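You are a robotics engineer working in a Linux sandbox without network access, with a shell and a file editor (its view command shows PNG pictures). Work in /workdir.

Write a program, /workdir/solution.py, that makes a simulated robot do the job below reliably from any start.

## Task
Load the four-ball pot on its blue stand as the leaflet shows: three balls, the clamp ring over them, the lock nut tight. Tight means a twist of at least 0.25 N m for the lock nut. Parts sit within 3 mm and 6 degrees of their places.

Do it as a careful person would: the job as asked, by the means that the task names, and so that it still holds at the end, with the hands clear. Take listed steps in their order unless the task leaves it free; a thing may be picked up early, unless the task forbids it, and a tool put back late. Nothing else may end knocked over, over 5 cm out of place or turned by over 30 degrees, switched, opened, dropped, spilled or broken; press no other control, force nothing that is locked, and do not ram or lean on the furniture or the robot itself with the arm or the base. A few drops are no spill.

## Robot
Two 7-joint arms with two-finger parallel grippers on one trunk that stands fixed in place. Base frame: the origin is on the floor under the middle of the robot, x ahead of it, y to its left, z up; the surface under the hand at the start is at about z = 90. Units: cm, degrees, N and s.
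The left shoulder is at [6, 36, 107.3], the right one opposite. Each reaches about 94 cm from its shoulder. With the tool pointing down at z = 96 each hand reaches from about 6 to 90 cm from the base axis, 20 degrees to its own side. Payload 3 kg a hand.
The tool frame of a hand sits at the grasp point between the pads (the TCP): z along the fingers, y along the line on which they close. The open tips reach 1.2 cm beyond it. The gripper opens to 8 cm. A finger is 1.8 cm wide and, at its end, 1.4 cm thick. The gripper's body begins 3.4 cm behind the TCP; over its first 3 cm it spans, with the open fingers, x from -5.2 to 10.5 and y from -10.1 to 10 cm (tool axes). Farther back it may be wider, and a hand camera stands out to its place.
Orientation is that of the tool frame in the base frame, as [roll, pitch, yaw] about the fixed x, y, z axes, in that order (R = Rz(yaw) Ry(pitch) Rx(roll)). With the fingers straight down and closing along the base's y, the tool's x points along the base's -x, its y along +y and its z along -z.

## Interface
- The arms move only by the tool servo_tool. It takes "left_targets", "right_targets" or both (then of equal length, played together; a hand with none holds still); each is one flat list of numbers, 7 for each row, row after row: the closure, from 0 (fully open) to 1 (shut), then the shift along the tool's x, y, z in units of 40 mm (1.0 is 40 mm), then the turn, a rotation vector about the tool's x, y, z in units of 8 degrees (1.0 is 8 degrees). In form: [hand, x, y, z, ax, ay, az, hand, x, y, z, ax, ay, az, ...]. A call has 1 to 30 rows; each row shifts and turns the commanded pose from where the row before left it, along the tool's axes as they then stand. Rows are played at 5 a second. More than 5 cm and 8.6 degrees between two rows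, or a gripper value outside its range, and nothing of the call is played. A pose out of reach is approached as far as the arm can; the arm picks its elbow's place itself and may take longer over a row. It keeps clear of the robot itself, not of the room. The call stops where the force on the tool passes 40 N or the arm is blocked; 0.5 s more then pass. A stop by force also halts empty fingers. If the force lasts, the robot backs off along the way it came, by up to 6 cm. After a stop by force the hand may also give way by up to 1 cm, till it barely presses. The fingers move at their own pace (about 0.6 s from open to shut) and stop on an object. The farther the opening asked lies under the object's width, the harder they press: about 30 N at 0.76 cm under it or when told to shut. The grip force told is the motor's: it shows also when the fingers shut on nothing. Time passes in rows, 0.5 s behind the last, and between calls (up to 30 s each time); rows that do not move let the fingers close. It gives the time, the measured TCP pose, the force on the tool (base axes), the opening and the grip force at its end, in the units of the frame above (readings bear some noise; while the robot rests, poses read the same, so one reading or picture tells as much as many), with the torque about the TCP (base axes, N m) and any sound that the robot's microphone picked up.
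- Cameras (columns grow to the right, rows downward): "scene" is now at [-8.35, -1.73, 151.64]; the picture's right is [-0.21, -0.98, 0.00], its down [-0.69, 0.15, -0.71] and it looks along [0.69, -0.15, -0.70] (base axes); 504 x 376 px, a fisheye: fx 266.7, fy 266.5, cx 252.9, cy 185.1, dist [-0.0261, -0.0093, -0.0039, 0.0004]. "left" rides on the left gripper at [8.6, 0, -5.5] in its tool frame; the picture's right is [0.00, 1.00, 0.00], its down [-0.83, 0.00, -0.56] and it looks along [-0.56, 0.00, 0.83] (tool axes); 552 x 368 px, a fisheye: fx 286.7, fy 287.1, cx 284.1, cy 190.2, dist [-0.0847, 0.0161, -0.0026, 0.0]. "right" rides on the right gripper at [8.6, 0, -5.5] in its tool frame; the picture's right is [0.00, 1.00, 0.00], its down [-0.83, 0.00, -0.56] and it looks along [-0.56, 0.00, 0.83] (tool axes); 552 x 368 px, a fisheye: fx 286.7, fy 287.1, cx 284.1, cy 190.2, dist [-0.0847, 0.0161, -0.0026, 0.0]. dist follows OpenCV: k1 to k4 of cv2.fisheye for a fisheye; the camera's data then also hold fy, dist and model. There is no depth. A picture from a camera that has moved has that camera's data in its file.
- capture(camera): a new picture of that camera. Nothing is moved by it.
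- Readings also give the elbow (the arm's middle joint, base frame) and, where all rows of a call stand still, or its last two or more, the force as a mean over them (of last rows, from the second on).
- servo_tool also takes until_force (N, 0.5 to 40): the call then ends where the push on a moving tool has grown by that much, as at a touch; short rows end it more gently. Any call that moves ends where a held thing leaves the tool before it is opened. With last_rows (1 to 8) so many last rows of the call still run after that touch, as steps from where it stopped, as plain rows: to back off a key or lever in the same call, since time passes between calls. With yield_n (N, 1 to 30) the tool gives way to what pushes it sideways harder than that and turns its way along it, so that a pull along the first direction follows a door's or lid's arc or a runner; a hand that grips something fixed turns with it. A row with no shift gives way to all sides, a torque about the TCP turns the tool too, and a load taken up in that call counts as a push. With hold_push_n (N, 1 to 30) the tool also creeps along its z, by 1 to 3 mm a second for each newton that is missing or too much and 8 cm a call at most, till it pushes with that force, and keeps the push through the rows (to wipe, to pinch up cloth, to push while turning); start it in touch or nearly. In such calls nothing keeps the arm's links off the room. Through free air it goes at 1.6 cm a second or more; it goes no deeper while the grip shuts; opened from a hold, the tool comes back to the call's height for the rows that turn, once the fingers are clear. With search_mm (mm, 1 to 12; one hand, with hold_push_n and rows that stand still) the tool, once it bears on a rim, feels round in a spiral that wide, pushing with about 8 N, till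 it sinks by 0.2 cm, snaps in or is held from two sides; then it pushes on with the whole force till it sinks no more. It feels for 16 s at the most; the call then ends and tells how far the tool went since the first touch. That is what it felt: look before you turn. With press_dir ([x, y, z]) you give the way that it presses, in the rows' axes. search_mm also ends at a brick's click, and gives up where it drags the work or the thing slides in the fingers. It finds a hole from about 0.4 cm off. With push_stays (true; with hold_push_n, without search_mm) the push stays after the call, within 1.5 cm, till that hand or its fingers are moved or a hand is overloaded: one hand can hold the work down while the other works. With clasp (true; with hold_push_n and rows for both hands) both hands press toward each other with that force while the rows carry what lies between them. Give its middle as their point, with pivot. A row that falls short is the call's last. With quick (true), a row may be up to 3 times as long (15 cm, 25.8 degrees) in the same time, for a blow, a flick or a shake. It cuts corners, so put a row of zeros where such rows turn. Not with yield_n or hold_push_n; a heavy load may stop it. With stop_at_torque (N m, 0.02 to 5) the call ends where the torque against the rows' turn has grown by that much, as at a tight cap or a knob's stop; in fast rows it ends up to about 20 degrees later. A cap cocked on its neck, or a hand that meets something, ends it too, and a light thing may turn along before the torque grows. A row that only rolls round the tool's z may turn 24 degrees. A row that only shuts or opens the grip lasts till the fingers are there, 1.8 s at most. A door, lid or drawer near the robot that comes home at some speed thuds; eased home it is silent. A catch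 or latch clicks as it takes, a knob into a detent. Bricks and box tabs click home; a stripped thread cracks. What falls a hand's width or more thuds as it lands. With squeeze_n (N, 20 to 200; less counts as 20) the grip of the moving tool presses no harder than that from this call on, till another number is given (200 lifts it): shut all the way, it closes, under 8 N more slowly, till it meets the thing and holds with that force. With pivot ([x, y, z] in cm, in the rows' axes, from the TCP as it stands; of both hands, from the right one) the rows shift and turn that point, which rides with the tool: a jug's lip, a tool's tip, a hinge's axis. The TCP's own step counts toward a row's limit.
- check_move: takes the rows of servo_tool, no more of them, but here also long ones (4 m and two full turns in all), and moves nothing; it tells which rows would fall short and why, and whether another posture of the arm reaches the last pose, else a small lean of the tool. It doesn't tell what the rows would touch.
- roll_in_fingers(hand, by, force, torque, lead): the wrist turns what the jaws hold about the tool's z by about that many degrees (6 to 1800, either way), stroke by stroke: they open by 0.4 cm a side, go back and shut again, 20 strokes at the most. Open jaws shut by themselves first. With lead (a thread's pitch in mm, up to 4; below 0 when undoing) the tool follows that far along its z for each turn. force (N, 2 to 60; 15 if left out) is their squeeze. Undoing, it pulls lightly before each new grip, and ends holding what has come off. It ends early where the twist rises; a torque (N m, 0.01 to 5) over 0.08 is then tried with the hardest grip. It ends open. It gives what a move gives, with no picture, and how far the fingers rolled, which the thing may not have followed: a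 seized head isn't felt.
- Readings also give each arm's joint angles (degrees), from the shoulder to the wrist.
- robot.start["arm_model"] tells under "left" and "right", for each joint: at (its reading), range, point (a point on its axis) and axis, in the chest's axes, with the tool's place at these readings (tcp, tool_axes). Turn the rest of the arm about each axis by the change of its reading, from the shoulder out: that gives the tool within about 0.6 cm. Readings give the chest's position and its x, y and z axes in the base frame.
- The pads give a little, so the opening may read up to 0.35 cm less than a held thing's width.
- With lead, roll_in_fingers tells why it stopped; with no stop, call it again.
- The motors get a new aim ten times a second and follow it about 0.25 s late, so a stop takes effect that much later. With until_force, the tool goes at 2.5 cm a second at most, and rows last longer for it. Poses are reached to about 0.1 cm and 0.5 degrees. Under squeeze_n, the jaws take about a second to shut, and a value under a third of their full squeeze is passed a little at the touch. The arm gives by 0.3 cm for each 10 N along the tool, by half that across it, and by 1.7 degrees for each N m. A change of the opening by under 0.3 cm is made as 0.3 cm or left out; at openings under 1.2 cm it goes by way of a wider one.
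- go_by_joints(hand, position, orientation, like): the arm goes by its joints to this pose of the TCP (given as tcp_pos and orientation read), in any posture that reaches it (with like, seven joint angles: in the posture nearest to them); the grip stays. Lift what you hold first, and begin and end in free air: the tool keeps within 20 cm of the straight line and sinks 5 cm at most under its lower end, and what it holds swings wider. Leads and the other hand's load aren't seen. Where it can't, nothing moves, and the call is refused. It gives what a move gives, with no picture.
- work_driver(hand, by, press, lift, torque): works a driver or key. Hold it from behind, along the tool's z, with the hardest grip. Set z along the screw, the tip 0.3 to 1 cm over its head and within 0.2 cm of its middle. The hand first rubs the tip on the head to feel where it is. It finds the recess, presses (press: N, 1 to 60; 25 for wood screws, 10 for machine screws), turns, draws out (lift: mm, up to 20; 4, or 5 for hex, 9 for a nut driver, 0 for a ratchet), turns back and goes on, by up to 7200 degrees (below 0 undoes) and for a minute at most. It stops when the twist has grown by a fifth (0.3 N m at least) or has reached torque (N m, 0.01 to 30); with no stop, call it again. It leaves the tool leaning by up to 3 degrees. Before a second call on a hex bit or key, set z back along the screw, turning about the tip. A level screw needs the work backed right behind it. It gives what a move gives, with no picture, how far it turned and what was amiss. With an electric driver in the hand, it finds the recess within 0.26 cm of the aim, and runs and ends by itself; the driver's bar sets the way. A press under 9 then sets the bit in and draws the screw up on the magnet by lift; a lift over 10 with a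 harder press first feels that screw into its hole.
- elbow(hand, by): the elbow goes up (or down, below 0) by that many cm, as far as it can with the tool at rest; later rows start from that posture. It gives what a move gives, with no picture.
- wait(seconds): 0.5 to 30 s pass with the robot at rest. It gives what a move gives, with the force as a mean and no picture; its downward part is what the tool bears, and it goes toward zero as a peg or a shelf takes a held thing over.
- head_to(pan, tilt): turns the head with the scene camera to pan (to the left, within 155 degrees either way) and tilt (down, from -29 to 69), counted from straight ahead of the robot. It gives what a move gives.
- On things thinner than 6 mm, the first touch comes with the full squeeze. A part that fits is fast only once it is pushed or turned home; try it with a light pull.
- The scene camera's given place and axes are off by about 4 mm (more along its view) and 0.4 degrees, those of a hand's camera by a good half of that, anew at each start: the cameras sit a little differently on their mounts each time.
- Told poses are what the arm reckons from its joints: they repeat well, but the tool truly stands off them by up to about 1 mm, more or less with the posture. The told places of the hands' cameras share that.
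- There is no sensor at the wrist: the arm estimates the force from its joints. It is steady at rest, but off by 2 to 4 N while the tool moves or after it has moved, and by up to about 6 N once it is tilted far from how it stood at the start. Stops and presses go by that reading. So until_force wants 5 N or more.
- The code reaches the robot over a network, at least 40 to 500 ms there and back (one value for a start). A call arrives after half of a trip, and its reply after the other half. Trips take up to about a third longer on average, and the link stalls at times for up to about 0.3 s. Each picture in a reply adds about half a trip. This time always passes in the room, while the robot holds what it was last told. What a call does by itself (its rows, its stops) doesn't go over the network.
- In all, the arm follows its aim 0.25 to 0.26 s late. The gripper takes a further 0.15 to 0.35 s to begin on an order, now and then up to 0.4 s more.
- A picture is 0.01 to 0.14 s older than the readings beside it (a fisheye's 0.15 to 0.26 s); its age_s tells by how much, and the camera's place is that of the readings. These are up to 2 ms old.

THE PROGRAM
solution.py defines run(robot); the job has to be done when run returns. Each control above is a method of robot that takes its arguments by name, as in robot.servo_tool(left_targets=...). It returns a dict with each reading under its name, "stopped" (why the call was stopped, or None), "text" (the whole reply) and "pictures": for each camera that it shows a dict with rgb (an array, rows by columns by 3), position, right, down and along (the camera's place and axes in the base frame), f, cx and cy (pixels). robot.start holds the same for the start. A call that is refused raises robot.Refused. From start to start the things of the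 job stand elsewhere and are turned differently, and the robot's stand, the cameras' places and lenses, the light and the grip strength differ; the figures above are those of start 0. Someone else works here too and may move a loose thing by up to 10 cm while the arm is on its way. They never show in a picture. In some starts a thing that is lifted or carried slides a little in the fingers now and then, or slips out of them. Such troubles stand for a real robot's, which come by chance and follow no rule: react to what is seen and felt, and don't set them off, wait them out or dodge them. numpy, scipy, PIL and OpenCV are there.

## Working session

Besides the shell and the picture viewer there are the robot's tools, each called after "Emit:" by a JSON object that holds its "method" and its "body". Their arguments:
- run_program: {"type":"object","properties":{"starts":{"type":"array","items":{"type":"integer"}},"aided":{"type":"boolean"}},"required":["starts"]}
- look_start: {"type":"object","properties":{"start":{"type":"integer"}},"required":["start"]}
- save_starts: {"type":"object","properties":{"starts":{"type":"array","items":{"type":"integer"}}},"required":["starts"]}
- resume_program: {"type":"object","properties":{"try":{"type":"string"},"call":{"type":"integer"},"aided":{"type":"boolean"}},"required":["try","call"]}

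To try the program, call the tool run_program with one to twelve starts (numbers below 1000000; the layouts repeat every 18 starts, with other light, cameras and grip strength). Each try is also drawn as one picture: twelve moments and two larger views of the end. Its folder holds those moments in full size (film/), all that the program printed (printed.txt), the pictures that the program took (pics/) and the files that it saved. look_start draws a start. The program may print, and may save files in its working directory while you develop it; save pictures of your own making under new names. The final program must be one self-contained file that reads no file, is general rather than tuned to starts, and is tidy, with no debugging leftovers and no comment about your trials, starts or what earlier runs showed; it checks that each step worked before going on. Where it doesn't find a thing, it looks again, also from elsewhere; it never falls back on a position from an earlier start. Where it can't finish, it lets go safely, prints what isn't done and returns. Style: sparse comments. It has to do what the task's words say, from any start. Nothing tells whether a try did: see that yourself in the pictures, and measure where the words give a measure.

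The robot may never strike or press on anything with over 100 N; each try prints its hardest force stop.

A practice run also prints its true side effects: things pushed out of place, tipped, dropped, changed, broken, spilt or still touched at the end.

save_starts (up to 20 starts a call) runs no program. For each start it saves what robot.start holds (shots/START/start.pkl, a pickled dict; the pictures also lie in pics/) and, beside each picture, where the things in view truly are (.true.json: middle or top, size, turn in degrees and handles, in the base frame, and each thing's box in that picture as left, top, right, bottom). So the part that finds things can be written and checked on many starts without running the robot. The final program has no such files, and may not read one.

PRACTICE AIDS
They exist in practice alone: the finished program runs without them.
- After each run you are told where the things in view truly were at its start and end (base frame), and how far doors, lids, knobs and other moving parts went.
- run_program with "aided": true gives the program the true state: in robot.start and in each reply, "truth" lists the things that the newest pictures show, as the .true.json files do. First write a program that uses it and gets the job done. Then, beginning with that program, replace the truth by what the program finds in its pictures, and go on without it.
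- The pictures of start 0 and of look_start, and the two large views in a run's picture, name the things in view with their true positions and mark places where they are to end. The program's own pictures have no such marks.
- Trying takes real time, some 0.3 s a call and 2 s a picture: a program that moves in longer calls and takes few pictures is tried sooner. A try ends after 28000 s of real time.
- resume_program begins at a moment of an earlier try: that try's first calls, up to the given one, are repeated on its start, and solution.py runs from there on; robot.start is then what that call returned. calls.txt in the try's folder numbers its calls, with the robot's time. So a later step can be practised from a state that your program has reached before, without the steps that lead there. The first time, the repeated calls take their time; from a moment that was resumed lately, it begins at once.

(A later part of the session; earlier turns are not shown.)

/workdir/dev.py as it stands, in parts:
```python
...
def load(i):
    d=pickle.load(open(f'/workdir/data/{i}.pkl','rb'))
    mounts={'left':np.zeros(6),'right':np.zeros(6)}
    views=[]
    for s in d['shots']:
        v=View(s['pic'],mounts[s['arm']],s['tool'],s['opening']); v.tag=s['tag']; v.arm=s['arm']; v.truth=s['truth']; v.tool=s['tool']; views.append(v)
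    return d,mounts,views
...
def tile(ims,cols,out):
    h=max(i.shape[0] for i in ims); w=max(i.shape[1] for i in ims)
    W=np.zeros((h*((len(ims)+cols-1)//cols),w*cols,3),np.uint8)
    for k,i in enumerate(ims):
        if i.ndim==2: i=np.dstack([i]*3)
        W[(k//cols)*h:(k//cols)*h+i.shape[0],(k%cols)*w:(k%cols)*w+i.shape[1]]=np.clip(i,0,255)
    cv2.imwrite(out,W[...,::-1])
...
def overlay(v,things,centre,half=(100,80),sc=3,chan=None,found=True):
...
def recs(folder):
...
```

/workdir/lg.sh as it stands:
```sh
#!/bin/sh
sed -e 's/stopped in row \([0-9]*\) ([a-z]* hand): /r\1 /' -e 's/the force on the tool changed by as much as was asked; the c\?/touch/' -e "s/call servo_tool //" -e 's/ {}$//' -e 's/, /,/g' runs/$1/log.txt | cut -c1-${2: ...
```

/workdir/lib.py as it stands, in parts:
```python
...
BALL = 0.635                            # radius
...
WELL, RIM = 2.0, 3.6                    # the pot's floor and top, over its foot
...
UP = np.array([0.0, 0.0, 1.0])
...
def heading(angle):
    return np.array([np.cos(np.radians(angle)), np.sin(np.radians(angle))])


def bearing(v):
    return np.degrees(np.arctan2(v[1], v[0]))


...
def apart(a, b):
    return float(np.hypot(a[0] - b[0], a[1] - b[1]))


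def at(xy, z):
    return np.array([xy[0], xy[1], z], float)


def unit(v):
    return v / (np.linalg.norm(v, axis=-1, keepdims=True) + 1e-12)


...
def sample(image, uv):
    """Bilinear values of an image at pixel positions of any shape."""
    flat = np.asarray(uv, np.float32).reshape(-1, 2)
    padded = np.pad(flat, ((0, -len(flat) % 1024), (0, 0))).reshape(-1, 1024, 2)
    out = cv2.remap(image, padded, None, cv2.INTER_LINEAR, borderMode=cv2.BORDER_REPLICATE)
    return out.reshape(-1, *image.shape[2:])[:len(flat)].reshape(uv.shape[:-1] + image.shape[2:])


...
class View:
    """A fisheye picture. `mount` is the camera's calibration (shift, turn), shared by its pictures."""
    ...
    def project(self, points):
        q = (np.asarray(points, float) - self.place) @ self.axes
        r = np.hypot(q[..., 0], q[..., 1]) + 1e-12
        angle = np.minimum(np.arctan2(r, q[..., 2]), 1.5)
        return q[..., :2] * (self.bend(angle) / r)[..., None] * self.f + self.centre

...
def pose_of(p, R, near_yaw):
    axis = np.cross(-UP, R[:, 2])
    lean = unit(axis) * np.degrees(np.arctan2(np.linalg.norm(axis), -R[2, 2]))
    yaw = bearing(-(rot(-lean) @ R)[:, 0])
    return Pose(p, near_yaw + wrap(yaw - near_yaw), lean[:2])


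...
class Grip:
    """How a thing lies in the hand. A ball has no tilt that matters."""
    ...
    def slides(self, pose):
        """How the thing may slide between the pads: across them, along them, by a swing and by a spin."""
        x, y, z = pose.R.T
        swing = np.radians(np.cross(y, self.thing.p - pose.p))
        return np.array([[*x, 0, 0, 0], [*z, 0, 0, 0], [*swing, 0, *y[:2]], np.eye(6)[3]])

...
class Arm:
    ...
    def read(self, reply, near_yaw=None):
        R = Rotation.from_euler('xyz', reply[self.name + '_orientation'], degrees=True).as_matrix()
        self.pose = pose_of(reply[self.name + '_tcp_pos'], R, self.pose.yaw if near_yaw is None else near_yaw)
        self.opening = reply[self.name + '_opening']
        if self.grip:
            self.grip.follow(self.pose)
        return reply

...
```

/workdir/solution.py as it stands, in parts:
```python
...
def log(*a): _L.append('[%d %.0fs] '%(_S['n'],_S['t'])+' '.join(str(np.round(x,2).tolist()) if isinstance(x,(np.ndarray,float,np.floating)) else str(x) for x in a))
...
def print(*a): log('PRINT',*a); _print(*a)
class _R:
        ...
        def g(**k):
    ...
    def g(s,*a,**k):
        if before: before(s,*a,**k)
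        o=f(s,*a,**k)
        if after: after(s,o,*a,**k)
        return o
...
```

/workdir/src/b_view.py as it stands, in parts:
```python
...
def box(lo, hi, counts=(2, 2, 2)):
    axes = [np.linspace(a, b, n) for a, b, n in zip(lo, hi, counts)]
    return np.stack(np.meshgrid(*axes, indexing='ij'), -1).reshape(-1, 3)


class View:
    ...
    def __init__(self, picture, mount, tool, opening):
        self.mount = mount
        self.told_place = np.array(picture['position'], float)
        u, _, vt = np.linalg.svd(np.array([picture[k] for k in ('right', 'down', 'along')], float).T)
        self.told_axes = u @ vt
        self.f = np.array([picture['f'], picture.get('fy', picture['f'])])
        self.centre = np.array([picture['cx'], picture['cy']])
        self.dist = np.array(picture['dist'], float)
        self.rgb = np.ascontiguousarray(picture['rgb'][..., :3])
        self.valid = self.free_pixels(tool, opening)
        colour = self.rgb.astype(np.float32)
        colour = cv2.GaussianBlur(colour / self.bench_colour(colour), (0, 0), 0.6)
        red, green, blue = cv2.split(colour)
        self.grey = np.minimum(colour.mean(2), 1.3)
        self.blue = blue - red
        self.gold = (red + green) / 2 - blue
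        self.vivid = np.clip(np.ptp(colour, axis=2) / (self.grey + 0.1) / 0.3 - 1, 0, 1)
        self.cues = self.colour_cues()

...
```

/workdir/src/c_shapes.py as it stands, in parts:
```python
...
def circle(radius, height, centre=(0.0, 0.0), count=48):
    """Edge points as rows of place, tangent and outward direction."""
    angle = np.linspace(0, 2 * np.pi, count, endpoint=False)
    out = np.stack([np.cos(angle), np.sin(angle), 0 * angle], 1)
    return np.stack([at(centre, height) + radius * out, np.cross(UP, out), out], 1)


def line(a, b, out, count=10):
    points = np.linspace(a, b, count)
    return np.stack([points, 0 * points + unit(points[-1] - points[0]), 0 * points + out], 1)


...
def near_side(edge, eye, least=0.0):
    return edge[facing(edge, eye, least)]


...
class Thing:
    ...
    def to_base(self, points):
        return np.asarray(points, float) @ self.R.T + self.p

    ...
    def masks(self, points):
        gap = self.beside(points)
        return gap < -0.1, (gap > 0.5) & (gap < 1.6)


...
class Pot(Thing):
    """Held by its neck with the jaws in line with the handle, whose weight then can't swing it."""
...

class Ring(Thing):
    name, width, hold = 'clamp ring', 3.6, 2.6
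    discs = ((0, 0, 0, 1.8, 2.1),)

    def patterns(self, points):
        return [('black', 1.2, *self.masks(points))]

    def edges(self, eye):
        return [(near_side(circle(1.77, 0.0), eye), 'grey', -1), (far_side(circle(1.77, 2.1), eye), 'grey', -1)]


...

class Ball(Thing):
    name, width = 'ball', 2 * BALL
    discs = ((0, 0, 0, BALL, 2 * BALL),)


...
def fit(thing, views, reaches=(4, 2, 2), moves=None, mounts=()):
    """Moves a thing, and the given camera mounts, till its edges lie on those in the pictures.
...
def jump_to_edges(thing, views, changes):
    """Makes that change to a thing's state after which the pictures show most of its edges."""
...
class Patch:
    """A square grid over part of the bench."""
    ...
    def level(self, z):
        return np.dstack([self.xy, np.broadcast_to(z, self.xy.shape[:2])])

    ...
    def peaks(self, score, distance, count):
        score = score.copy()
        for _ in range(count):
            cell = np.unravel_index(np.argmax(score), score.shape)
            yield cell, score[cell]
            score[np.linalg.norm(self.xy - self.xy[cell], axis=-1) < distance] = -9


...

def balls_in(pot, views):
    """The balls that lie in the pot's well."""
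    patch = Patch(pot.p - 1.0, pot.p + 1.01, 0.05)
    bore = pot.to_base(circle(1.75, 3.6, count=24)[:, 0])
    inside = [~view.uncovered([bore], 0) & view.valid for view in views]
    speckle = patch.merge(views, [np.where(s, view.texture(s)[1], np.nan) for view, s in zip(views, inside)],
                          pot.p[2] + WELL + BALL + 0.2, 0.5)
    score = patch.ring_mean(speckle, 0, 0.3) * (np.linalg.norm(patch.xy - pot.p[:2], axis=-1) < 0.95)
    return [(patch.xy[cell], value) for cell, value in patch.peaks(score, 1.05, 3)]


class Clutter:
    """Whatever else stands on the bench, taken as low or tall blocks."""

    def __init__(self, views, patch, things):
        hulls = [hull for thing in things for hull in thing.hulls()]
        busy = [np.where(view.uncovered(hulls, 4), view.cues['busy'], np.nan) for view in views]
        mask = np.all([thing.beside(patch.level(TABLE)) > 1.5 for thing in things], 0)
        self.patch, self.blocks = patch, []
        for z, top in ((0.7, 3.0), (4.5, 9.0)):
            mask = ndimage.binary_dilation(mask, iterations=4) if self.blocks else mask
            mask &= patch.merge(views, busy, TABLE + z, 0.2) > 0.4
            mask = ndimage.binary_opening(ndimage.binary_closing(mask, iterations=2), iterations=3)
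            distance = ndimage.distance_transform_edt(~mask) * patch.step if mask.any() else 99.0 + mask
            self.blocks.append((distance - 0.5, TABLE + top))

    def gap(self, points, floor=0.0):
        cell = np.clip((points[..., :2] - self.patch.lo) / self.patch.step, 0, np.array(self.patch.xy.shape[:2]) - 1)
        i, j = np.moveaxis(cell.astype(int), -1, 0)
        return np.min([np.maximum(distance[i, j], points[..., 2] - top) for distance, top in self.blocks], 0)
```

View /workdir/v/a.png

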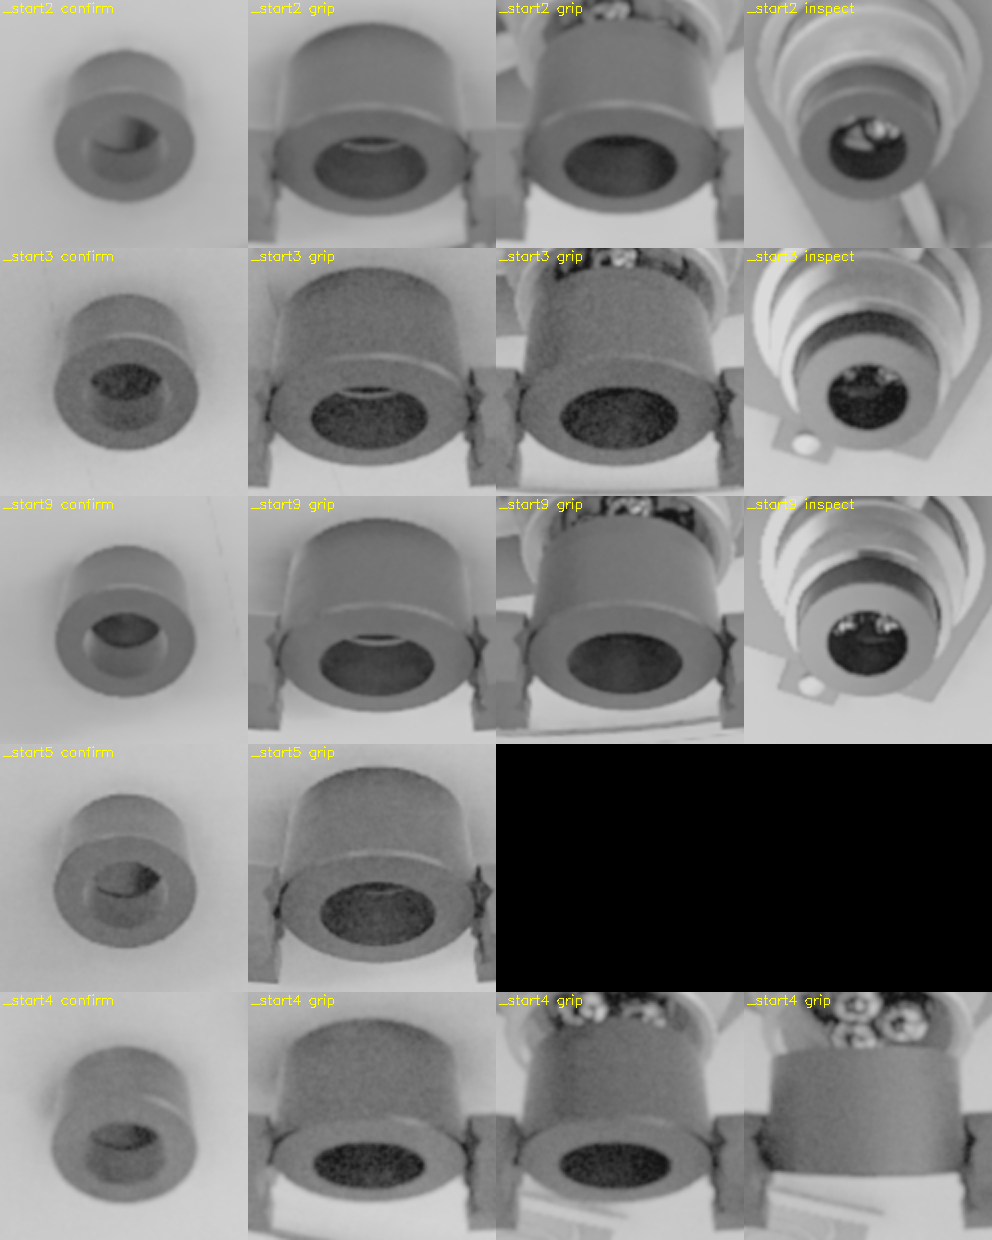

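```bash
cd /workdir && python3 - <<'E'
import re
p='src/c_shapes.py'; s=open(p).read()
old=s[s.index('class Ring(Thing):'):s.index('class Ball(Thing):')]
new='''class Tube(Thing):
    height = 2.1

    def outline(self, eye, radius):
        ends = [(far_side if shown else near_side)(circle(radius, z), eye)
                for z, shown in ((0.0, eye[2] < 0), (self.height, eye[2] > self.height))]
        spread = np.degrees(np.arccos(radius / max(apart(eye, (0, 0)), radius)))
        sides = [at(heading(bearing(eye) + turn), 0.0) for turn in (spread, -spread) if spread > 60]
        return np.concatenate(ends + [line(radius * s + 0.3 * UP, radius * s + 1.8 * UP, s, 6) for s in sides])


class Ring(Tube):
    name, width, hold = 'clamp ring', 3.6, 2.0
    discs = ((0, 0, 0, 1.8, 2.1),)

    def patterns(self, points):
        return [('black', 1.2, *self.masks(points))]

    def edges(self, eye):
        edges = [(self.outline(eye, 1.78), 'grey', -1)]
        if eye[2] > self.height:
            edges += [(circle(1.05, 2.1, count=32), 'shade', -1)]
        return edges


class Nut(Tube):
    name, width, hold = 'lock nut', 5.6, 1.6
    discs = ((0, 0, 0, 2.8, 2.1),)

    def patterns(self, points):
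        return [('brass', 1.2, *self.masks(points))]

    def edges(self, eye):
        edges = [(self.outline(eye, 2.75), 'gold', 1)]
        if eye[2] > self.height:
            edges += [(near_side(circle(1.19, 2.1), eye), 'grey', -1)]
        return edges


'''
s=s.replace(old,new); open(p,'w').write(s)
p='src/b_view.py'; s=open(p).read()
s=s.replace("        self.blue = blue - red\n","        self.shade = np.log(self.grey + 0.05) / 5\n        self.blue = blue - red\n"); open(p,'w').write(s)
E
cat > t25.py <<'E'
from dev import *
F=[os.path.basename(os.path.dirname(f)) for f in sorted(glob.glob('runs/01[5-8]*/rec.pkl'))]
ims=[]
for f in F:
    R=recs(f)
    for r in R:
        if r['tag']=='grip':
            v=r['V'][0]; t=r['thing']; pose=pose_of(*v.tool,0); g=Grip(t,pose); b=t.state.copy()
            if len(sys.argv)>1 and r['kind']!=sys.argv[1]: continue
            S=g.slides(pose)
            jump_to_edges(t,[v],box((-.8,-.3,-30),(.8,1.0,30),(17,14,21))@S[:3])
            fit(t,[v],(3,2,2),np.vstack([S*[[.5],[.5],[6],[4]],[*0.1*pose.R[:,1],0,0,0]]))
            top=lambda s:type(t)(s[:3],s[3],s[4:]).to_base([0,0,2.1])
            N={'pot':'ball pot'}.get(t.name,t.name); ts=[x for x in v.truth if x['name']==N]
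            print(f,r['kind'],v.n,'d top',((top(t.state)-top(b))@pose.R).round(2),'swing %.1f'%((t.state-b)[4:]@pose.R[:2,1]),'spin %.1f'%(t.state-b)[3],'sup %.2f'%t.support,'true tilt',ts and ts[0]['tilt'], ts and (np.array(ts[0]['centre'])-type(t)(b[:3],b[3],b[4:]).to_base([0,0,1.05])).round(2)@pose.R.round(0) if r['kind']!='Pot' else '')
            ims.append(overlay(v,[t],t.p+UP*1.2,(80,70),2))
tile(ims[:24],6,'v/a.png')
E
python3 t25.py Ring
```

```text
015_start1 Ring 188 d top [-0.06  0.02  0.03] swing 0.6 spin -0.0 sup 0.83 true tilt 0 [ 0.03 -0.03  0.05]
015_start1 Ring 190 d top [-0.23  0.04  0.18] swing 0.2 spin -0.0 sup 0.72 true tilt 0 [-0.02  0.01  0.01]
016_start13 Ring 179 d top [-0.02  0.03 -0.02] swing 1.3 spin -0.1 sup 0.86 true tilt 0 [ 0.12 -0.07 -0.05]
016_start13 Ring 182 d top [-0.07 -0.03 -0.03] swing 1.0 spin 0.0 sup 0.74 true tilt 0 [ 0.15 -0.06 -0.06]
016_start2 Ring 185 d top [-0.02 -0.03 -0.02] swing 1.5 spin 0.1 sup 0.83 true tilt 0 [ 0.19  0.11 -0.05]
016_start2 Ring 187 d top [-0.21  0.    0.15] swing 1.0 spin -0.0 sup 0.71 true tilt 0 [0.14 0.08 0.  ]
016_start3 Ring 153 d top [ 0.01 -0.08 -0.05] swing 1.5 spin 0.1 sup 0.84 true tilt 0 [ 0.01  0.04 -0.05]
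016_start3 Ring 156 d top [-0.2  -0.03  0.13] swing 0.3 spin 0.0 sup 0.71 true tilt 0 [ 0.1   0.05 -0.03]
016_start4 Ring 185 d top [-0.02 -0.06 -0.04] swing 3.0 spin 0.1 sup 0.79 true tilt 0 [ 0.19 -0.01  0.05]
016_start4 Ring 187 d top [-0.1  -0.1   0.03] swing 2.9 spin 0.0 sup 0.67 true tilt 0 [ 0.16 -0.01 -0.01]
016_start4 Ring 194 d top [-0.2  -0.08 -0.11] swing 26.0 spin 0.1 sup 0.62 true tilt 27 [ 0.48 -0.29 -0.26]
016_start5 Ring 152 d top [ 0.04  0.1  -0.08] swing 1.1 spin -0.1 sup 0.86 true tilt 0 [-0.04  0.04 -0.05]
016_start5 Ring 154 d top [-0.06  0.09  0.02] swing 0.6 spin 0.0 sup 0.74 true tilt 0 [-0.02  0.1  -0.03]
016_start6 Ring 226 d top [ 0.02  0.11 -0.07] swing 1.4 spin -0.1 sup 0.87 true tilt 0 [ 0.09 -0.02 -0.05]
016_start6 Ring 228 d top [ 0.02  0.07 -0.06] swing 1.3 spin -0.0 sup 0.92 true tilt 0 [ 0.07 -0.11  0.01]
016_start6 Ring 251 d top [ 0.13  0.03 -0.2 ] swing 1.4 spin -0.0 sup 0.84 true tilt 0 [ 0.4   0.04 -0.05]
016_start6 Ring 253 d top [ 0.08 -0.01 -0.13] swing 1.7 spin 0.0 sup 0.76 true tilt 0 [0.27 0.01 0.04]
016_start9 Ring 180 d top [-0.01  0.08 -0.03] swing 1.4 spin -0.1 sup 0.83 true tilt 0 [-0.01  0.02 -0.05]
016_start9 Ring 182 d top [-0.2   0.06  0.15] swing 0.6 spin 0.0 sup 0.73 true tilt 0 [ 0.   -0.04 -0.01]
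017_start5 Ring 348 d top [ 0.01  0.11 -0.03] swing 0.5 spin -0.1 sup 0.85 true tilt 0 [-0.2   0.05 -0.05]
018_start3 Ring 146 d top [-0.04 -0.03 -0.  ] swing 1.3 spin 0.1 sup 0.86 true tilt 0 [-0.04  0.03  0.05]
018_start3 Ring 149 d top [-0.11 -0.08  0.05] swing 1.3 spin 0.0 sup 0.73 true tilt 0 [0.02 0.01 0.05]
018_start3 Ring 166 d top [-0.04 -0.    0.01] swing 1.2 spin 0.0 sup 0.72 true tilt 0 [0.03 0.05 0.02]
018_start3 Ring 183 d top [-0.14 -0.02 -0.35] swing 18.0 spin -0.0 sup 0.65 true tilt 17 [ 0.28  0.05 -0.42]
018_start3 Ring 200 d top [0.43 0.03 0.6 ] swing 3.2 spin -0.0 sup 0.36 true tilt 23 [ 0.24  0.01 -0.43]
018_start3 Ring 217 d top [-0.49 -0.02 -0.08] swing 21.4 spin 0.0 sup 0.46 true tilt 21 [ 0.4  -0.01 -0.4 ]
018_start3 Ring 234 d top [-0.11 -0.01 -0.24] swing 15.7 spin -0.0 sup 0.54 true tilt 16 [ 0.33  0.08 -0.36]
018_start3 Ring 251 d top [ 0.05 -0.05 -0.39] swing 12.7 spin 0.0 sup 0.61 true tilt 12 [ 0.34  0.06 -0.39]
018_start3 Ring 268 d top [-0.04 -0.01  0.02] swing 0.7 spin -0.0 sup 0.71 true tilt 0 [ 0.07  0.   -0.07]
018_start3 Ring 285 d top [-0.11  0.02  0.09] swing -0.3 spin 0.2 sup 0.49 true tilt 5 [ 0.13  0.13 -0.04]
018_start3 Ring 302 d top [-0.18  0.    0.06] swing 0.6 spin 0.0 sup 0.71 true tilt 0 [ 0.05  0.03 -0.01]
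018_start3 Ring 319 d top [-0.05  0.01 -0.42] swing 19.0 spin 0.0 sup 0.60 true tilt 18 [ 0.23  0.04 -0.39]
018_start3 Ring 336 d top [-0.17  0.03 -0.18] swing 11.5 spin -0.1 sup 0.55 true tilt 11 [ 0.07  0.11 -0.18]
```

```bash
cd /workdir && for f in runs/01[5-8]*; do echo $f; ./lg.sh $(basename $f) 150 | grep -A6 "took pot" | grep -E "descend|grip" ; done | head -50; ./lg.sh 016_start6 170 | grep -n -E "PRINT|survey" 
```

```text
runs/015_start1
[57 97s] grip pot pred [65.0,8.94,93.84,270.11,-0.0,0.0] d(tool) [0.04,0.01,0.06] dang [-0.24,-0.95,-0.03] sup 0.73 TRUE [65.0,8.95,95.6] yaw -90.0 ti
[59 101s] descend [65.02,9.14,93.09] left 0.31 xy err [-0.05,0.05]
runs/016_start12
[57 100s] grip pot pred [65.02,4.29,93.83,-90.23,0.03,0.4] d(tool) [0.56,-0.02,0.12] dang [0.16,-6.4,0.48] sup 0.26 TRUE [64.96,3.38,93.8] yaw -105.0 
[59 103s] descend [65.1,4.17,93.1] left 2.39 xy err [-0.11,-0.03]
[60 105s] descend [65.1,4.17,93.1] left 1.74 xy err [0.01,0.08]
runs/016_start13
[85 178s] grip pot pred [70.06,-6.0,93.92,-90.22,-0.08,-0.18] d(tool) [-0.79,0.07,0.09] dang [-2.03,4.51,-1.91] sup 0.31 TRUE [70.02,-6.05,94.9] yaw -
[87 183s] descend [70.0,-6.07,93.15] left 0.34 xy err [-0.04,0.02]
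runs/016_start2
[90 183s] grip pot pred [65.01,9.07,93.94,-90.24,0.4,0.0] d(tool) [-0.83,-0.02,0.12] dang [0.23,4.93,0.05] sup 0.31 TRUE [65.0,8.95,94.8] yaw -90.0 ti
[92 188s] descend [65.06,9.03,93.19] left 0.58 xy err [0.06,-0.09]
[93 189s] descend [65.06,9.03,93.19] left 0.38 xy err [-0.02,0.03]
runs/016_start3
[57 100s] grip pot pred [64.98,-5.96,93.99,-89.96,-0.0,-0.1] d(tool) [0.22,-0.02,-0.04] dang [0.31,-1.15,-0.0] sup 0.67 TRUE [65.0,-6.05,95.8] yaw -90
[59 104s] descend [65.0,-6.05,93.03] left 0.31 xy err [0.04,0.0]
runs/016_start4
[64 111s] grip pot pred [55.96,-16.06,92.96,-122.17,-0.14,-0.03] d(tool) [-1.22,-0.02,0.25] dang [-0.48,7.69,-4.75] sup 0.31 TRUE [55.84,-16.23,93.3] 
[65 114s] descend [55.97,-16.07,91.55] left 0.76 xy err [0.03,0.07]
[84 144s] descend [55.89,-15.99,92.2] left -0.02 xy err [-0.01,0.03]
[89 152s] grip pot pred [70.01,9.19,93.89,-90.37,0.21,0.07] d(tool) [-0.01,0.14,-0.08] dang [0.06,0.44,-0.45] sup 0.66 TRUE [70.1,9.25,95.7] yaw -90.0
[91 156s] descend [70.15,9.28,93.11] left 0.87 xy err [-0.03,-0.03]
[92 157s] descend [70.15,9.28,93.11] left 0.87 xy err [-0.04,-0.07]
runs/016_start5
[57 96s] grip pot pred [64.97,-1.13,93.85,-89.87,0.07,0.21] d(tool) [0.15,0.09,-0.25] dang [-2.26,1.34,-1.31] sup 0.29 TRUE [64.92,-1.15,95.1] yaw -89
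[59 100s] descend [65.05,-1.02,93.1] left 0.53 xy err [0.01,0.08]
[60 101s] descend [65.05,-1.02,93.1] left 0.36 xy err [-0.04,-0.02]
runs/016_start6
[57 103s] grip pot pred [75.09,-10.94,93.88,-90.14,0.2,-0.3] d(tool) [0.37,0.05,-0.19] dang [-0.33,-1.22,0.01] sup 0.74 TRUE [75.0,-11.15,95.7] yaw -9
[59 108s] descend [75.05,-11.09,93.18] left 0.29 xy err [0.01,0.06]
runs/016_start9
[86 169s] grip pot pred [64.96,-5.93,93.93,-89.46,-0.06,0.08] d(tool) [0.11,0.05,-0.07] dang [0.23,-0.61,-0.47] sup 0.63 TRUE [65.0,-5.95,95.8] yaw -9
[88 173s] descend [65.01,-5.92,93.07] left 0.31 xy err [0.01,0.0]
runs/017_start5
[57 92s] grip pot pred [64.96,-1.03,93.79,-89.45,-0.3,-0.2] d(tool) [-0.08,0.02,0.08] dang [0.45,-0.01,0.99] sup 0.77 TRUE [65.2,-1.05,95.6] yaw -90.0
[60 96s] descend [64.9,-1.03,94.39] left 0.33 xy err [-0.07,-0.04]
[69 104s] descend [65.0,-1.05,94.7] left -0.1 xy err [-0.06,0.0]
runs/018_start3
[57 100s] grip pot pred [64.93,-5.92,93.84,-89.94,-0.2,-0.3] d(tool) [-0.36,0.0,0.1] dang [-0.93,-0.04,-5.08] sup 0.57 TRUE [65.0,-5.95,95.7] yaw -90.
[59 104s] descend [64.94,-5.93,94.37] left 0.29 xy err [0.01,-0.04]
[71 125s] descend [50.52,5.44,91.34] left -0.01 xy err [0.02,0.07]
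1:[35 58s] survey {'thorough': False} [('leaflet',[92.9,-2.0,90.0,-3.6],0.71,0.49),('stand',[75.0,-10.9,90.0,-90.1],0.73,0.68),('lock nut',[72.5,-37.7,90.0,0.0],0.85,0.82),
18:[95 169s] PRINT load_balls: no ball lies where one was seen
19:[115 197s] survey {'thorough': False} [('leaflet',[92.9,-2.0,90.0,-3.6],0.71,0.49),('stand',[75.0,-10.9,90.0,-90.1],0.73,0.68),('pot',[75.0,-11.1,91.2,-90.2],0.56,0.63),(
32:[152 280s] PRINT load_balls: the ball can't be taken where it lies
33:[192 342s] survey {'thorough': True} [('leaflet',[92.9,-2.0,90.0,-3.6],0.71,0.49),('stand',[75.0,-10.9,90.0,-90.1],0.73,0.68),('pot',[75.0,-11.1,91.2,-90.2],0.56,0.63),('
61:[273 486s] PRINT set_nut: a finger met something on the way to the lock nut
62:[294 517s] survey {'thorough': False} [('leaflet',[92.9,-2.0,90.0,-3.6],0.71,0.49),('stand',[75.0,-10.9,90.0,-90.1],0.73,0.68),('pot',[75.0,-11.0,91.2,-89.6],0.49,0.63),(
```

```bash
cd /workdir && cat t22.py; ./lg.sh 016_start6 190 | sed -n 1,60p | grep -E "ball|PRINT" | head -40; ./lg.sh 016_start3 260 | tail -12
```

```text
from dev import *
def halo(view, centres, radii):
    ray=view.place-centres
    a=unit(np.cross(ray,[1.0,0.3,0.0])); b=unit(np.cross(ray,a))
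    ang=np.linspace(0,2*np.pi,16,endpoint=False)
    ring=(a[...,None,:]*np.cos(ang)[:,None]+b[...,None,:]*np.sin(ang)[:,None])
    L=np.log(view.grey+0.05)
    return np.array([sample(L,view.project(centres[...,None,:]+r*ring)) for r in radii])
W=pickle.load(open('data/wells.pkl','rb'))
radii=np.arange(0.06,0.8,0.06)
D=[]
for f,k,st,vs in W:
    V=[]
    for s in vs:
        v=View(s['pic'],s['mount'],s['tool'],s['opening']); v.truth=s['truth']; V.append(v)
    pot=Pot(st[:3],st[3])
    patch = Patch(pot.p - 1.1, pot.p + 1.11, 0.07)
    c=patch.level(pot.p[2]+WELL+BALL)
    D.append((f,k,patch.xy,np.linalg.norm(patch.xy - pot.p[:2], axis=-1),np.array([halo(v,c,radii) for v in V]).astype(np.float16)))
pickle.dump(D,open('data/halos.pkl','wb'))
[35 58s] survey {'thorough': False} [('leaflet',[92.9,-2.0,90.0,-3.6],0.71,0.49),('stand',[75.0,-10.9,90.0,-90.1],0.73,0.68),('lock nut',[72.5,-37.7,90.0,0.0],0.85,0.82),('ball rest',[69.0,8
[73 130s] confirm ball [68.75,-21.5,90.0,0.0] -> [69.09,-21.48,90.0,0.0] sup 0.0 TRUE [68.9,-21.7,90.6] yaw 11.0 tilt 0 z [90.0,91.3]
[78 139s] took ball right [69.12,-21.46,91.36] yaw 15.1 lean [-0.03,0.1] op 1.13 offset [0.03,-0.0,0.73]
[80 144s] let go ball [74.43,-10.92,94.81,0.0,0.0,0.0] yaw 15.1
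[89 157s] balls in [([0.35,-0.25],1.96),([0.5,0.8],0.6),([-0.55,0.75],0.2)]
[95 169s] confirm ball [35.25,60.0,90.0,0.0] -> [35.25,60.0,90.0,0.0] sup 0.0 TRUE [69.3,-4.7,90.6] yaw -54.0 tilt 0 z [90.0,91.3]
[95 169s] PRINT load_balls: no ball lies where one was seen
[121 213s] confirm ball [84.25,10.0,90.0,0.0] -> [84.03,10.26,90.0,0.0] sup 0.0 TRUE [84.0,10.0,90.6] yaw -63.0 tilt 0 z [90.0,91.3]
[126 222s] took ball left [84.14,10.24,91.6] yaw -15.02 lean [-5.78,-22.99] op 1.11 offset [0.49,0.0,0.84]
[128 231s] let go ball [58.89,10.03,90.01,0.0,0.0,0.0] yaw -15.1
[136 247s] confirm ball [58.89,10.03,90.0,0.0] -> [58.99,10.05,90.0,0.0] sup 0.0 TRUE [58.9,10.0,90.6] yaw -62.0 tilt 28 z [89.7,91.6]
[141 259s] took ball right [59.07,10.08,91.39] yaw 45.0 lean [0.21,0.07] op 1.13 offset [0.08,0.0,0.75]
[143 266s] let go ball [74.59,-10.68,94.84,0.0,0.0,0.0] yaw 44.9
[152 280s] balls in [([0.1,0.0],1.99),([-1.0,-1.0],0.0),([-1.0,0.05],0.0)]
[152 280s] PRINT load_balls: the ball can't be taken where it lies
[197 355s] confirm ball [69.25,-4.75,90.0,0.0] -> [69.51,-4.57,90.0,0.0] sup 0.0 TRUE [69.3,-4.7,90.6] yaw -54.0 tilt 0 z [90.0,91.3]
[202 367s] took ball right [69.52,-4.51,91.39] yaw -30.1 lean [-0.05,-0.09] op 1.13 offset [-0.02,-0.0,0.76]
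[204 371s] let go ball [75.4,-10.56,94.8,0.0,0.0,0.0] yaw -30.1
[213 383s] balls in [([-0.15,0.65],2.0),([-0.15,-0.65],1.98),([0.7,0.0],1.77)]
[180 312s] grip lock nut pred [70.89,-23.88,90.0,0.0,0.0,0.0] d(tool) [0.01,0.03,-0.0] dang [0.0,-0.04,0.27] sup 0.92 TRUE [70.9,-23.8,91.0] yaw -68.0 tilt 0 z [90.0,92.1]
[180 312s] took lock nut right [70.96,-23.87,91.63] yaw 7.3 lean [-0.1,-0.01] op 5.52 offset [0.07,-0.0,1.63]
[182 318s] grip lock nut pred [64.88,-6.08,96.6,0.0,-0.0,-0.0] d(tool) [0.08,-0.01,-0.04] dang [-0.0,-0.07,0.57] sup 0.79 TRUE [64.9,-6.1,97.6] yaw -68.0 tilt 0 z [96.6,98.7]
[184 321s]   {'until_force': 6.0} stopped: r8 touch [65.08,-6.09,96.45] F [1.8,-0.9,-5.0] M [0.26,0.08,0.08] op 5.52
[184 321s] descend [65.04,-6.05,96.13] left 0.32 xy err [0.04,-0.04]
[184 321s] let go lock nut [65.01,-6.1,94.82,0.0,0.1,0.01] yaw 7.3
[193 333s] seen lock nut [65.03,-6.1,94.77,0.0,0.0,0.0] sup 0.7 TRUE [65.1,-6.1,95.9] yaw -68.0 tilt 0 z [94.8,96.9]
[195 338s] descend [65.03,-6.1,96.5] left -0.01 xy err [0.04,-0.02]
[196 390s]   call roll_in_fingers {'hand': 'right','by': 720,'force': 15,'torque': 0.45,'lead': 2.0} stopped:  [65.04,-6.05,96.05] F [2.3,-0.5,-1.5] M [0.32,0.19,-0.22] op 7.08 {'fingers rolled': 720.0,'strokes': 6}
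[197 428s]   call roll_in_fingers {'hand': 'right','by': 720,'force': 15,'torque': 0.45,'lead': 2.0} stopped: the twist at the wrist rose to the torque asked for [65.06,-5.97,95.88] F [1.5,-0.8,-4.7] M [0.25,0.06,-0.03] op 7.06 {'fingers rolled': 386.0,'stroke
[206 442s] seen lock nut [65.02,-6.09,94.22,0.0,0.0,0.0] sup 0.68 TRUE [65.0,-6.1,95.2] yaw -80.0 tilt 0 z [94.2,96.3]
[208 447s] end cpu 20.13
```

```bash
cd /workdir && python3 - <<'E'
p='src/c_shapes.py'; s=open(p).read()
old=s[s.index('def balls_in(pot, views):'):s.index('class Clutter:')]
new='''def balls_in(pot, views):
    """The places of the balls in the pot's well, where each shows as a bright spot with a dark rim."""
    patch = Patch(pot.p - 1.1, pot.p + 1.11, 0.07)
    centres = patch.level(pot.p[2] + WELL + BALL)
    score = 0.0
    for view in views:
        across = unit(np.cross(view.place - pot.p, [1.0, 0.3, 0.0]))
        rays = circle(1.0, 0.0, count=16)[:, 0, :2] @ [across, unit(np.cross(view.place - pot.p, across))]
        shades = [sample(view.shade, view.project(centres[:, :, None] + 0.06 * k * rays)) for k in range(3, 11)]
        score += np.percentile(np.max(shades[:5], 0) - np.min(shades[5:], 0), 10, axis=-1) / len(views)
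    score *= np.linalg.norm(patch.xy - pot.p[:2], axis=-1) < 1.05
    return [(patch.xy[cell], value) for cell, value in patch.peaks(score, 1.1, 3)]


'''
s=s.replace(old,new); open(p,'w').write(s)
E
cat > t26.py <<'E'
from dev import *
W=pickle.load(open('data/wells.pkl','rb'))
T=[];F=[]
for f,k,st,vs in W:
    V=[View(s['pic'],s['mount'],s['tool'],s['opening']) for s in vs]
    o=balls_in(Pot(st[:3],st[3]),V); T+=[v for _,v in o[:k]]; F+=[v for _,v in o[k:]]
print(np.sort(T)[:8].round(3),np.median(T),np.sort(F)[::-1][:8].round(3),len(W))
for i in range(18):
    d=pickle.load(open(f'data/{i}.pkl','rb')); T=[]
    for s in d['shots']:
        for t in s['truth']:
            if t['name'] in('test ball','ball pot','clamp ring','lock nut','ball rest') and not any(o['name']==t['name'] and apart(o['centre'],t['centre'])<.5 for o in T): T.append(t)
    st,_=pickle.load(open(f'data/cal{i}.pkl','rb'))
    print(i,st[:2].round(0),' '.join('%s(%d,%d)'%(t['name'].split()[-1][0:2],*t['centre'][:2]) for t in sorted(T,key=lambda t:t['name'])))
E
python3 t26.py
```

```text
[0.047 0.055 0.067 0.07  0.072 0.073 0.08  0.082] 0.10725416 [0.019 0.018 0.016 0.015 0.012 0.012 0.012 0.011] 42
0 [65. -6.] po(54,-27) re(59,13) ri(65,12) nu(50,-8) ba(77,9) ba(73,0) ba(50,-17)
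1 [65.  9.] po(63,-8) re(59,28) ri(74,12) nu(57,5) ba(63,38) ba(65,27) ba(49,1)
2 [65.  9.] po(56,-15) re(59,28) ri(53,7) nu(67,21) ba(49,34) ba(71,1) ba(80,7)
3 [65. -6.] po(74,-36) re(59,13) ri(57,26) nu(70,-23) ba(50,5) ba(68,15) ba(72,-11)
4 [70.  9.] po(71,-18) re(71,29) ri(78,-1) nu(59,-4) ba(67,25) ba(72,15) ba(84,4)
5 [65. -1.] po(70,-21) re(59,18) ri(69,12) nu(51,-26) ba(69,21) ba(49,17) ba(53,4)
6 [ 75. -11.] po(58,-26) re(69,8) ri(66,21) nu(72,-37) ba(68,-21) ba(69,-4) ba(84,10)
7 [65. 14.] po(42,2) re(59,33) ri(73,30) nu(75,11) ba(76,18) ba(66,22) ba(67,35)
8 [60. -1.] po(50,-19) re(54,18) ri(67,13) nu(62,-28) ba(58,22) ba(61,29) ba(67,-1)
9 [65. -6.] po(52,-26) re(59,13) ri(66,22) nu(82,-37) ba(69,-4) ba(77,-18) ba(65,-14)
10 [60.  4.] po(45,-10) re(54,23) ri(42,3) nu(70,7) ba(67,13) ba(47,12) ba(71,-2)
11 [60.  4.] po(53,-19) re(54,23) ri(71,13) nu(44,0) ba(67,26) ba(55,15) ba(73,3)
12 [65.  4.] po(48,-15) re(59,23) ri(74,-7) nu(71,-20) ba(60,32) ba(68,-4) ba(78,4)
13 [70. -6.] po(70,-27) po(62,-21) re(64,13) ri(74,26) nu(55,-9) ba(54,17) ba(69,-4) ba(68,-7)
14 [60. -1.] po(52,-35) re(54,18) ri(51,1) ri(53,7) nu(67,-18) ba(49,0) ba(60,28) ba(46,-11)
15 [60. -1.] po(42,-1) re(54,18) ri(64,16) ri(62,21) ri(60,23) nu(46,-14) ba(68,9) ba(65,3) ba(62,-14)
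16 [65. -6.] po(63,-33) re(59,13) ri(64,-22) nu(74,-19) ba(52,-10) ba(53,-7) ba(72,1)
17 [65.  4.] po(46,-16) re(59,23) ri(76,24) nu(54,9) ba(74,22) ba(57,-10) ba(68,20)
```

```bash
cd /workdir && cat t7.py | head -40; ./lg.sh 016_start6 900 | grep survey | sed 's/.*(.pot/(pot/' | cut -c1-420; python3 - <<'E'
import pickle
d=pickle.load(open('/workdir/data/6.pkl','rb')); print([(s['tag'],s['arm']) for s in d['shots']])
E
```

```text
from dev import *
P=Patch((38,-56),(95,56),.2)
for i in range(18):
    d,m,V,st=loadcal(i); S=[v for v in V if v.tag in eval(sys.argv[1])]; K=known_of(i)
    T=[thing_of(t) for t in truth(S,'test ball')]; out=[]; t0=time.time()
    for b in find_balls(S,P,K):
        e=min(np.linalg.norm(b.p-t.p) for t in T)
        out.append('%.2f'%b.likeness+('*%.2f'%e if e<.8 else '(%.0f,%.0f)'%tuple(b.p[:2])))
    print(i,' '.join(out),'t%.1f'%(time.time()-t0))
(pot',[62.9,-25.0,90.0,-158.9],0.61,0.63),('ball',[35.2,-53.8,90.0,0.0],0.0,1.68),('ball',[35.2,60.0,90.0,0.0],0.0,1.47),('ball',[68.8,-21.5,90.0,0.0],0.0,1.2)] [[0.23,0.35,-0.19,-0.14,0.1,-0.27],[0.12,0.01,0.33,0.15,-0.13,-0.04]]
(pot',[75.0,-11.1,91.2,-90.2],0.56,0.63),('lock nut',[72.5,-37.8,90.0,0.0],0.84,0.9),('ball rest',[69.0,8.2,90.0,-90.0],0.91,0.42),('clamp ring',[66.7,22.0,90.0,0.0],0.93,0.85),('ball',[35.2,-53.8,90.0,0.0],0.0,1.7),('ball',[84.2,10.0,90.0,0.0],0.0,1.15)] [[0.23,0.35,-0.19,-0.14,0.1,-0.27],[0.12,0.01,0.33,0.15,-0.13,-0.04]]
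(pot',[75.0,-11.1,91.2,-90.2],0.56,0.63),('lock nut',[72.5,-37.7,90.0,0.0],0.9,0.9),('ball rest',[69.0,8.1,90.0,-90.0],0.78,0.46),('clamp ring',[66.7,22.1,90.0,0.0],0.68,0.89),('ball',[69.2,-4.8,90.0,0.0],0.0,0.95)] [[0.23,0.35,-0.19,-0.14,0.1,-0.27],[0.12,0.01,0.33,0.15,-0.13,-0.04]]
(pot',[75.0,-11.0,91.2,-89.6],0.49,0.63),('clamp ring',[75.1,-11.0,93.7,0.1],0.64,0.89),('lock nut',[71.7,-31.4,90.0,0.0],0.87,0.91),('ball rest',[69.0,8.1,90.0,-90.2],0.79,0.43)] [[0.23,0.35,-0.19,-0.14,0.1,-0.27],[0.12,0.01,0.33,0.15,-0.13,-0.04]]
[('survey', 'left'), ('survey', 'left'), ('survey', 'left'), ('survey', 'left'), ('survey', 'right'), ('survey', 'right'), ('survey', 'right'), ('survey', 'right'), ('cal', 'left'), ('cal', 'left'), ('cal', 'left'), ('cal', 'left'), ('over test ball', 'left'), ('hover test ball', 'left'), ('over test ball', 'left'), ('hover test ball', 'left'), ('over clamp ring', 'left'), ('hover clamp ring', 'left'), ('cal', 'right'), ('cal', 'right'), ('cal', 'right'), ('cal', 'right'), ('over ball pot', 'right'), ('hover ball pot', 'right'), ('over test ball', 'right'), ('hover test ball', 'right'), ('over lock nut', 'right'), ('hover lock nut', 'right')]
```

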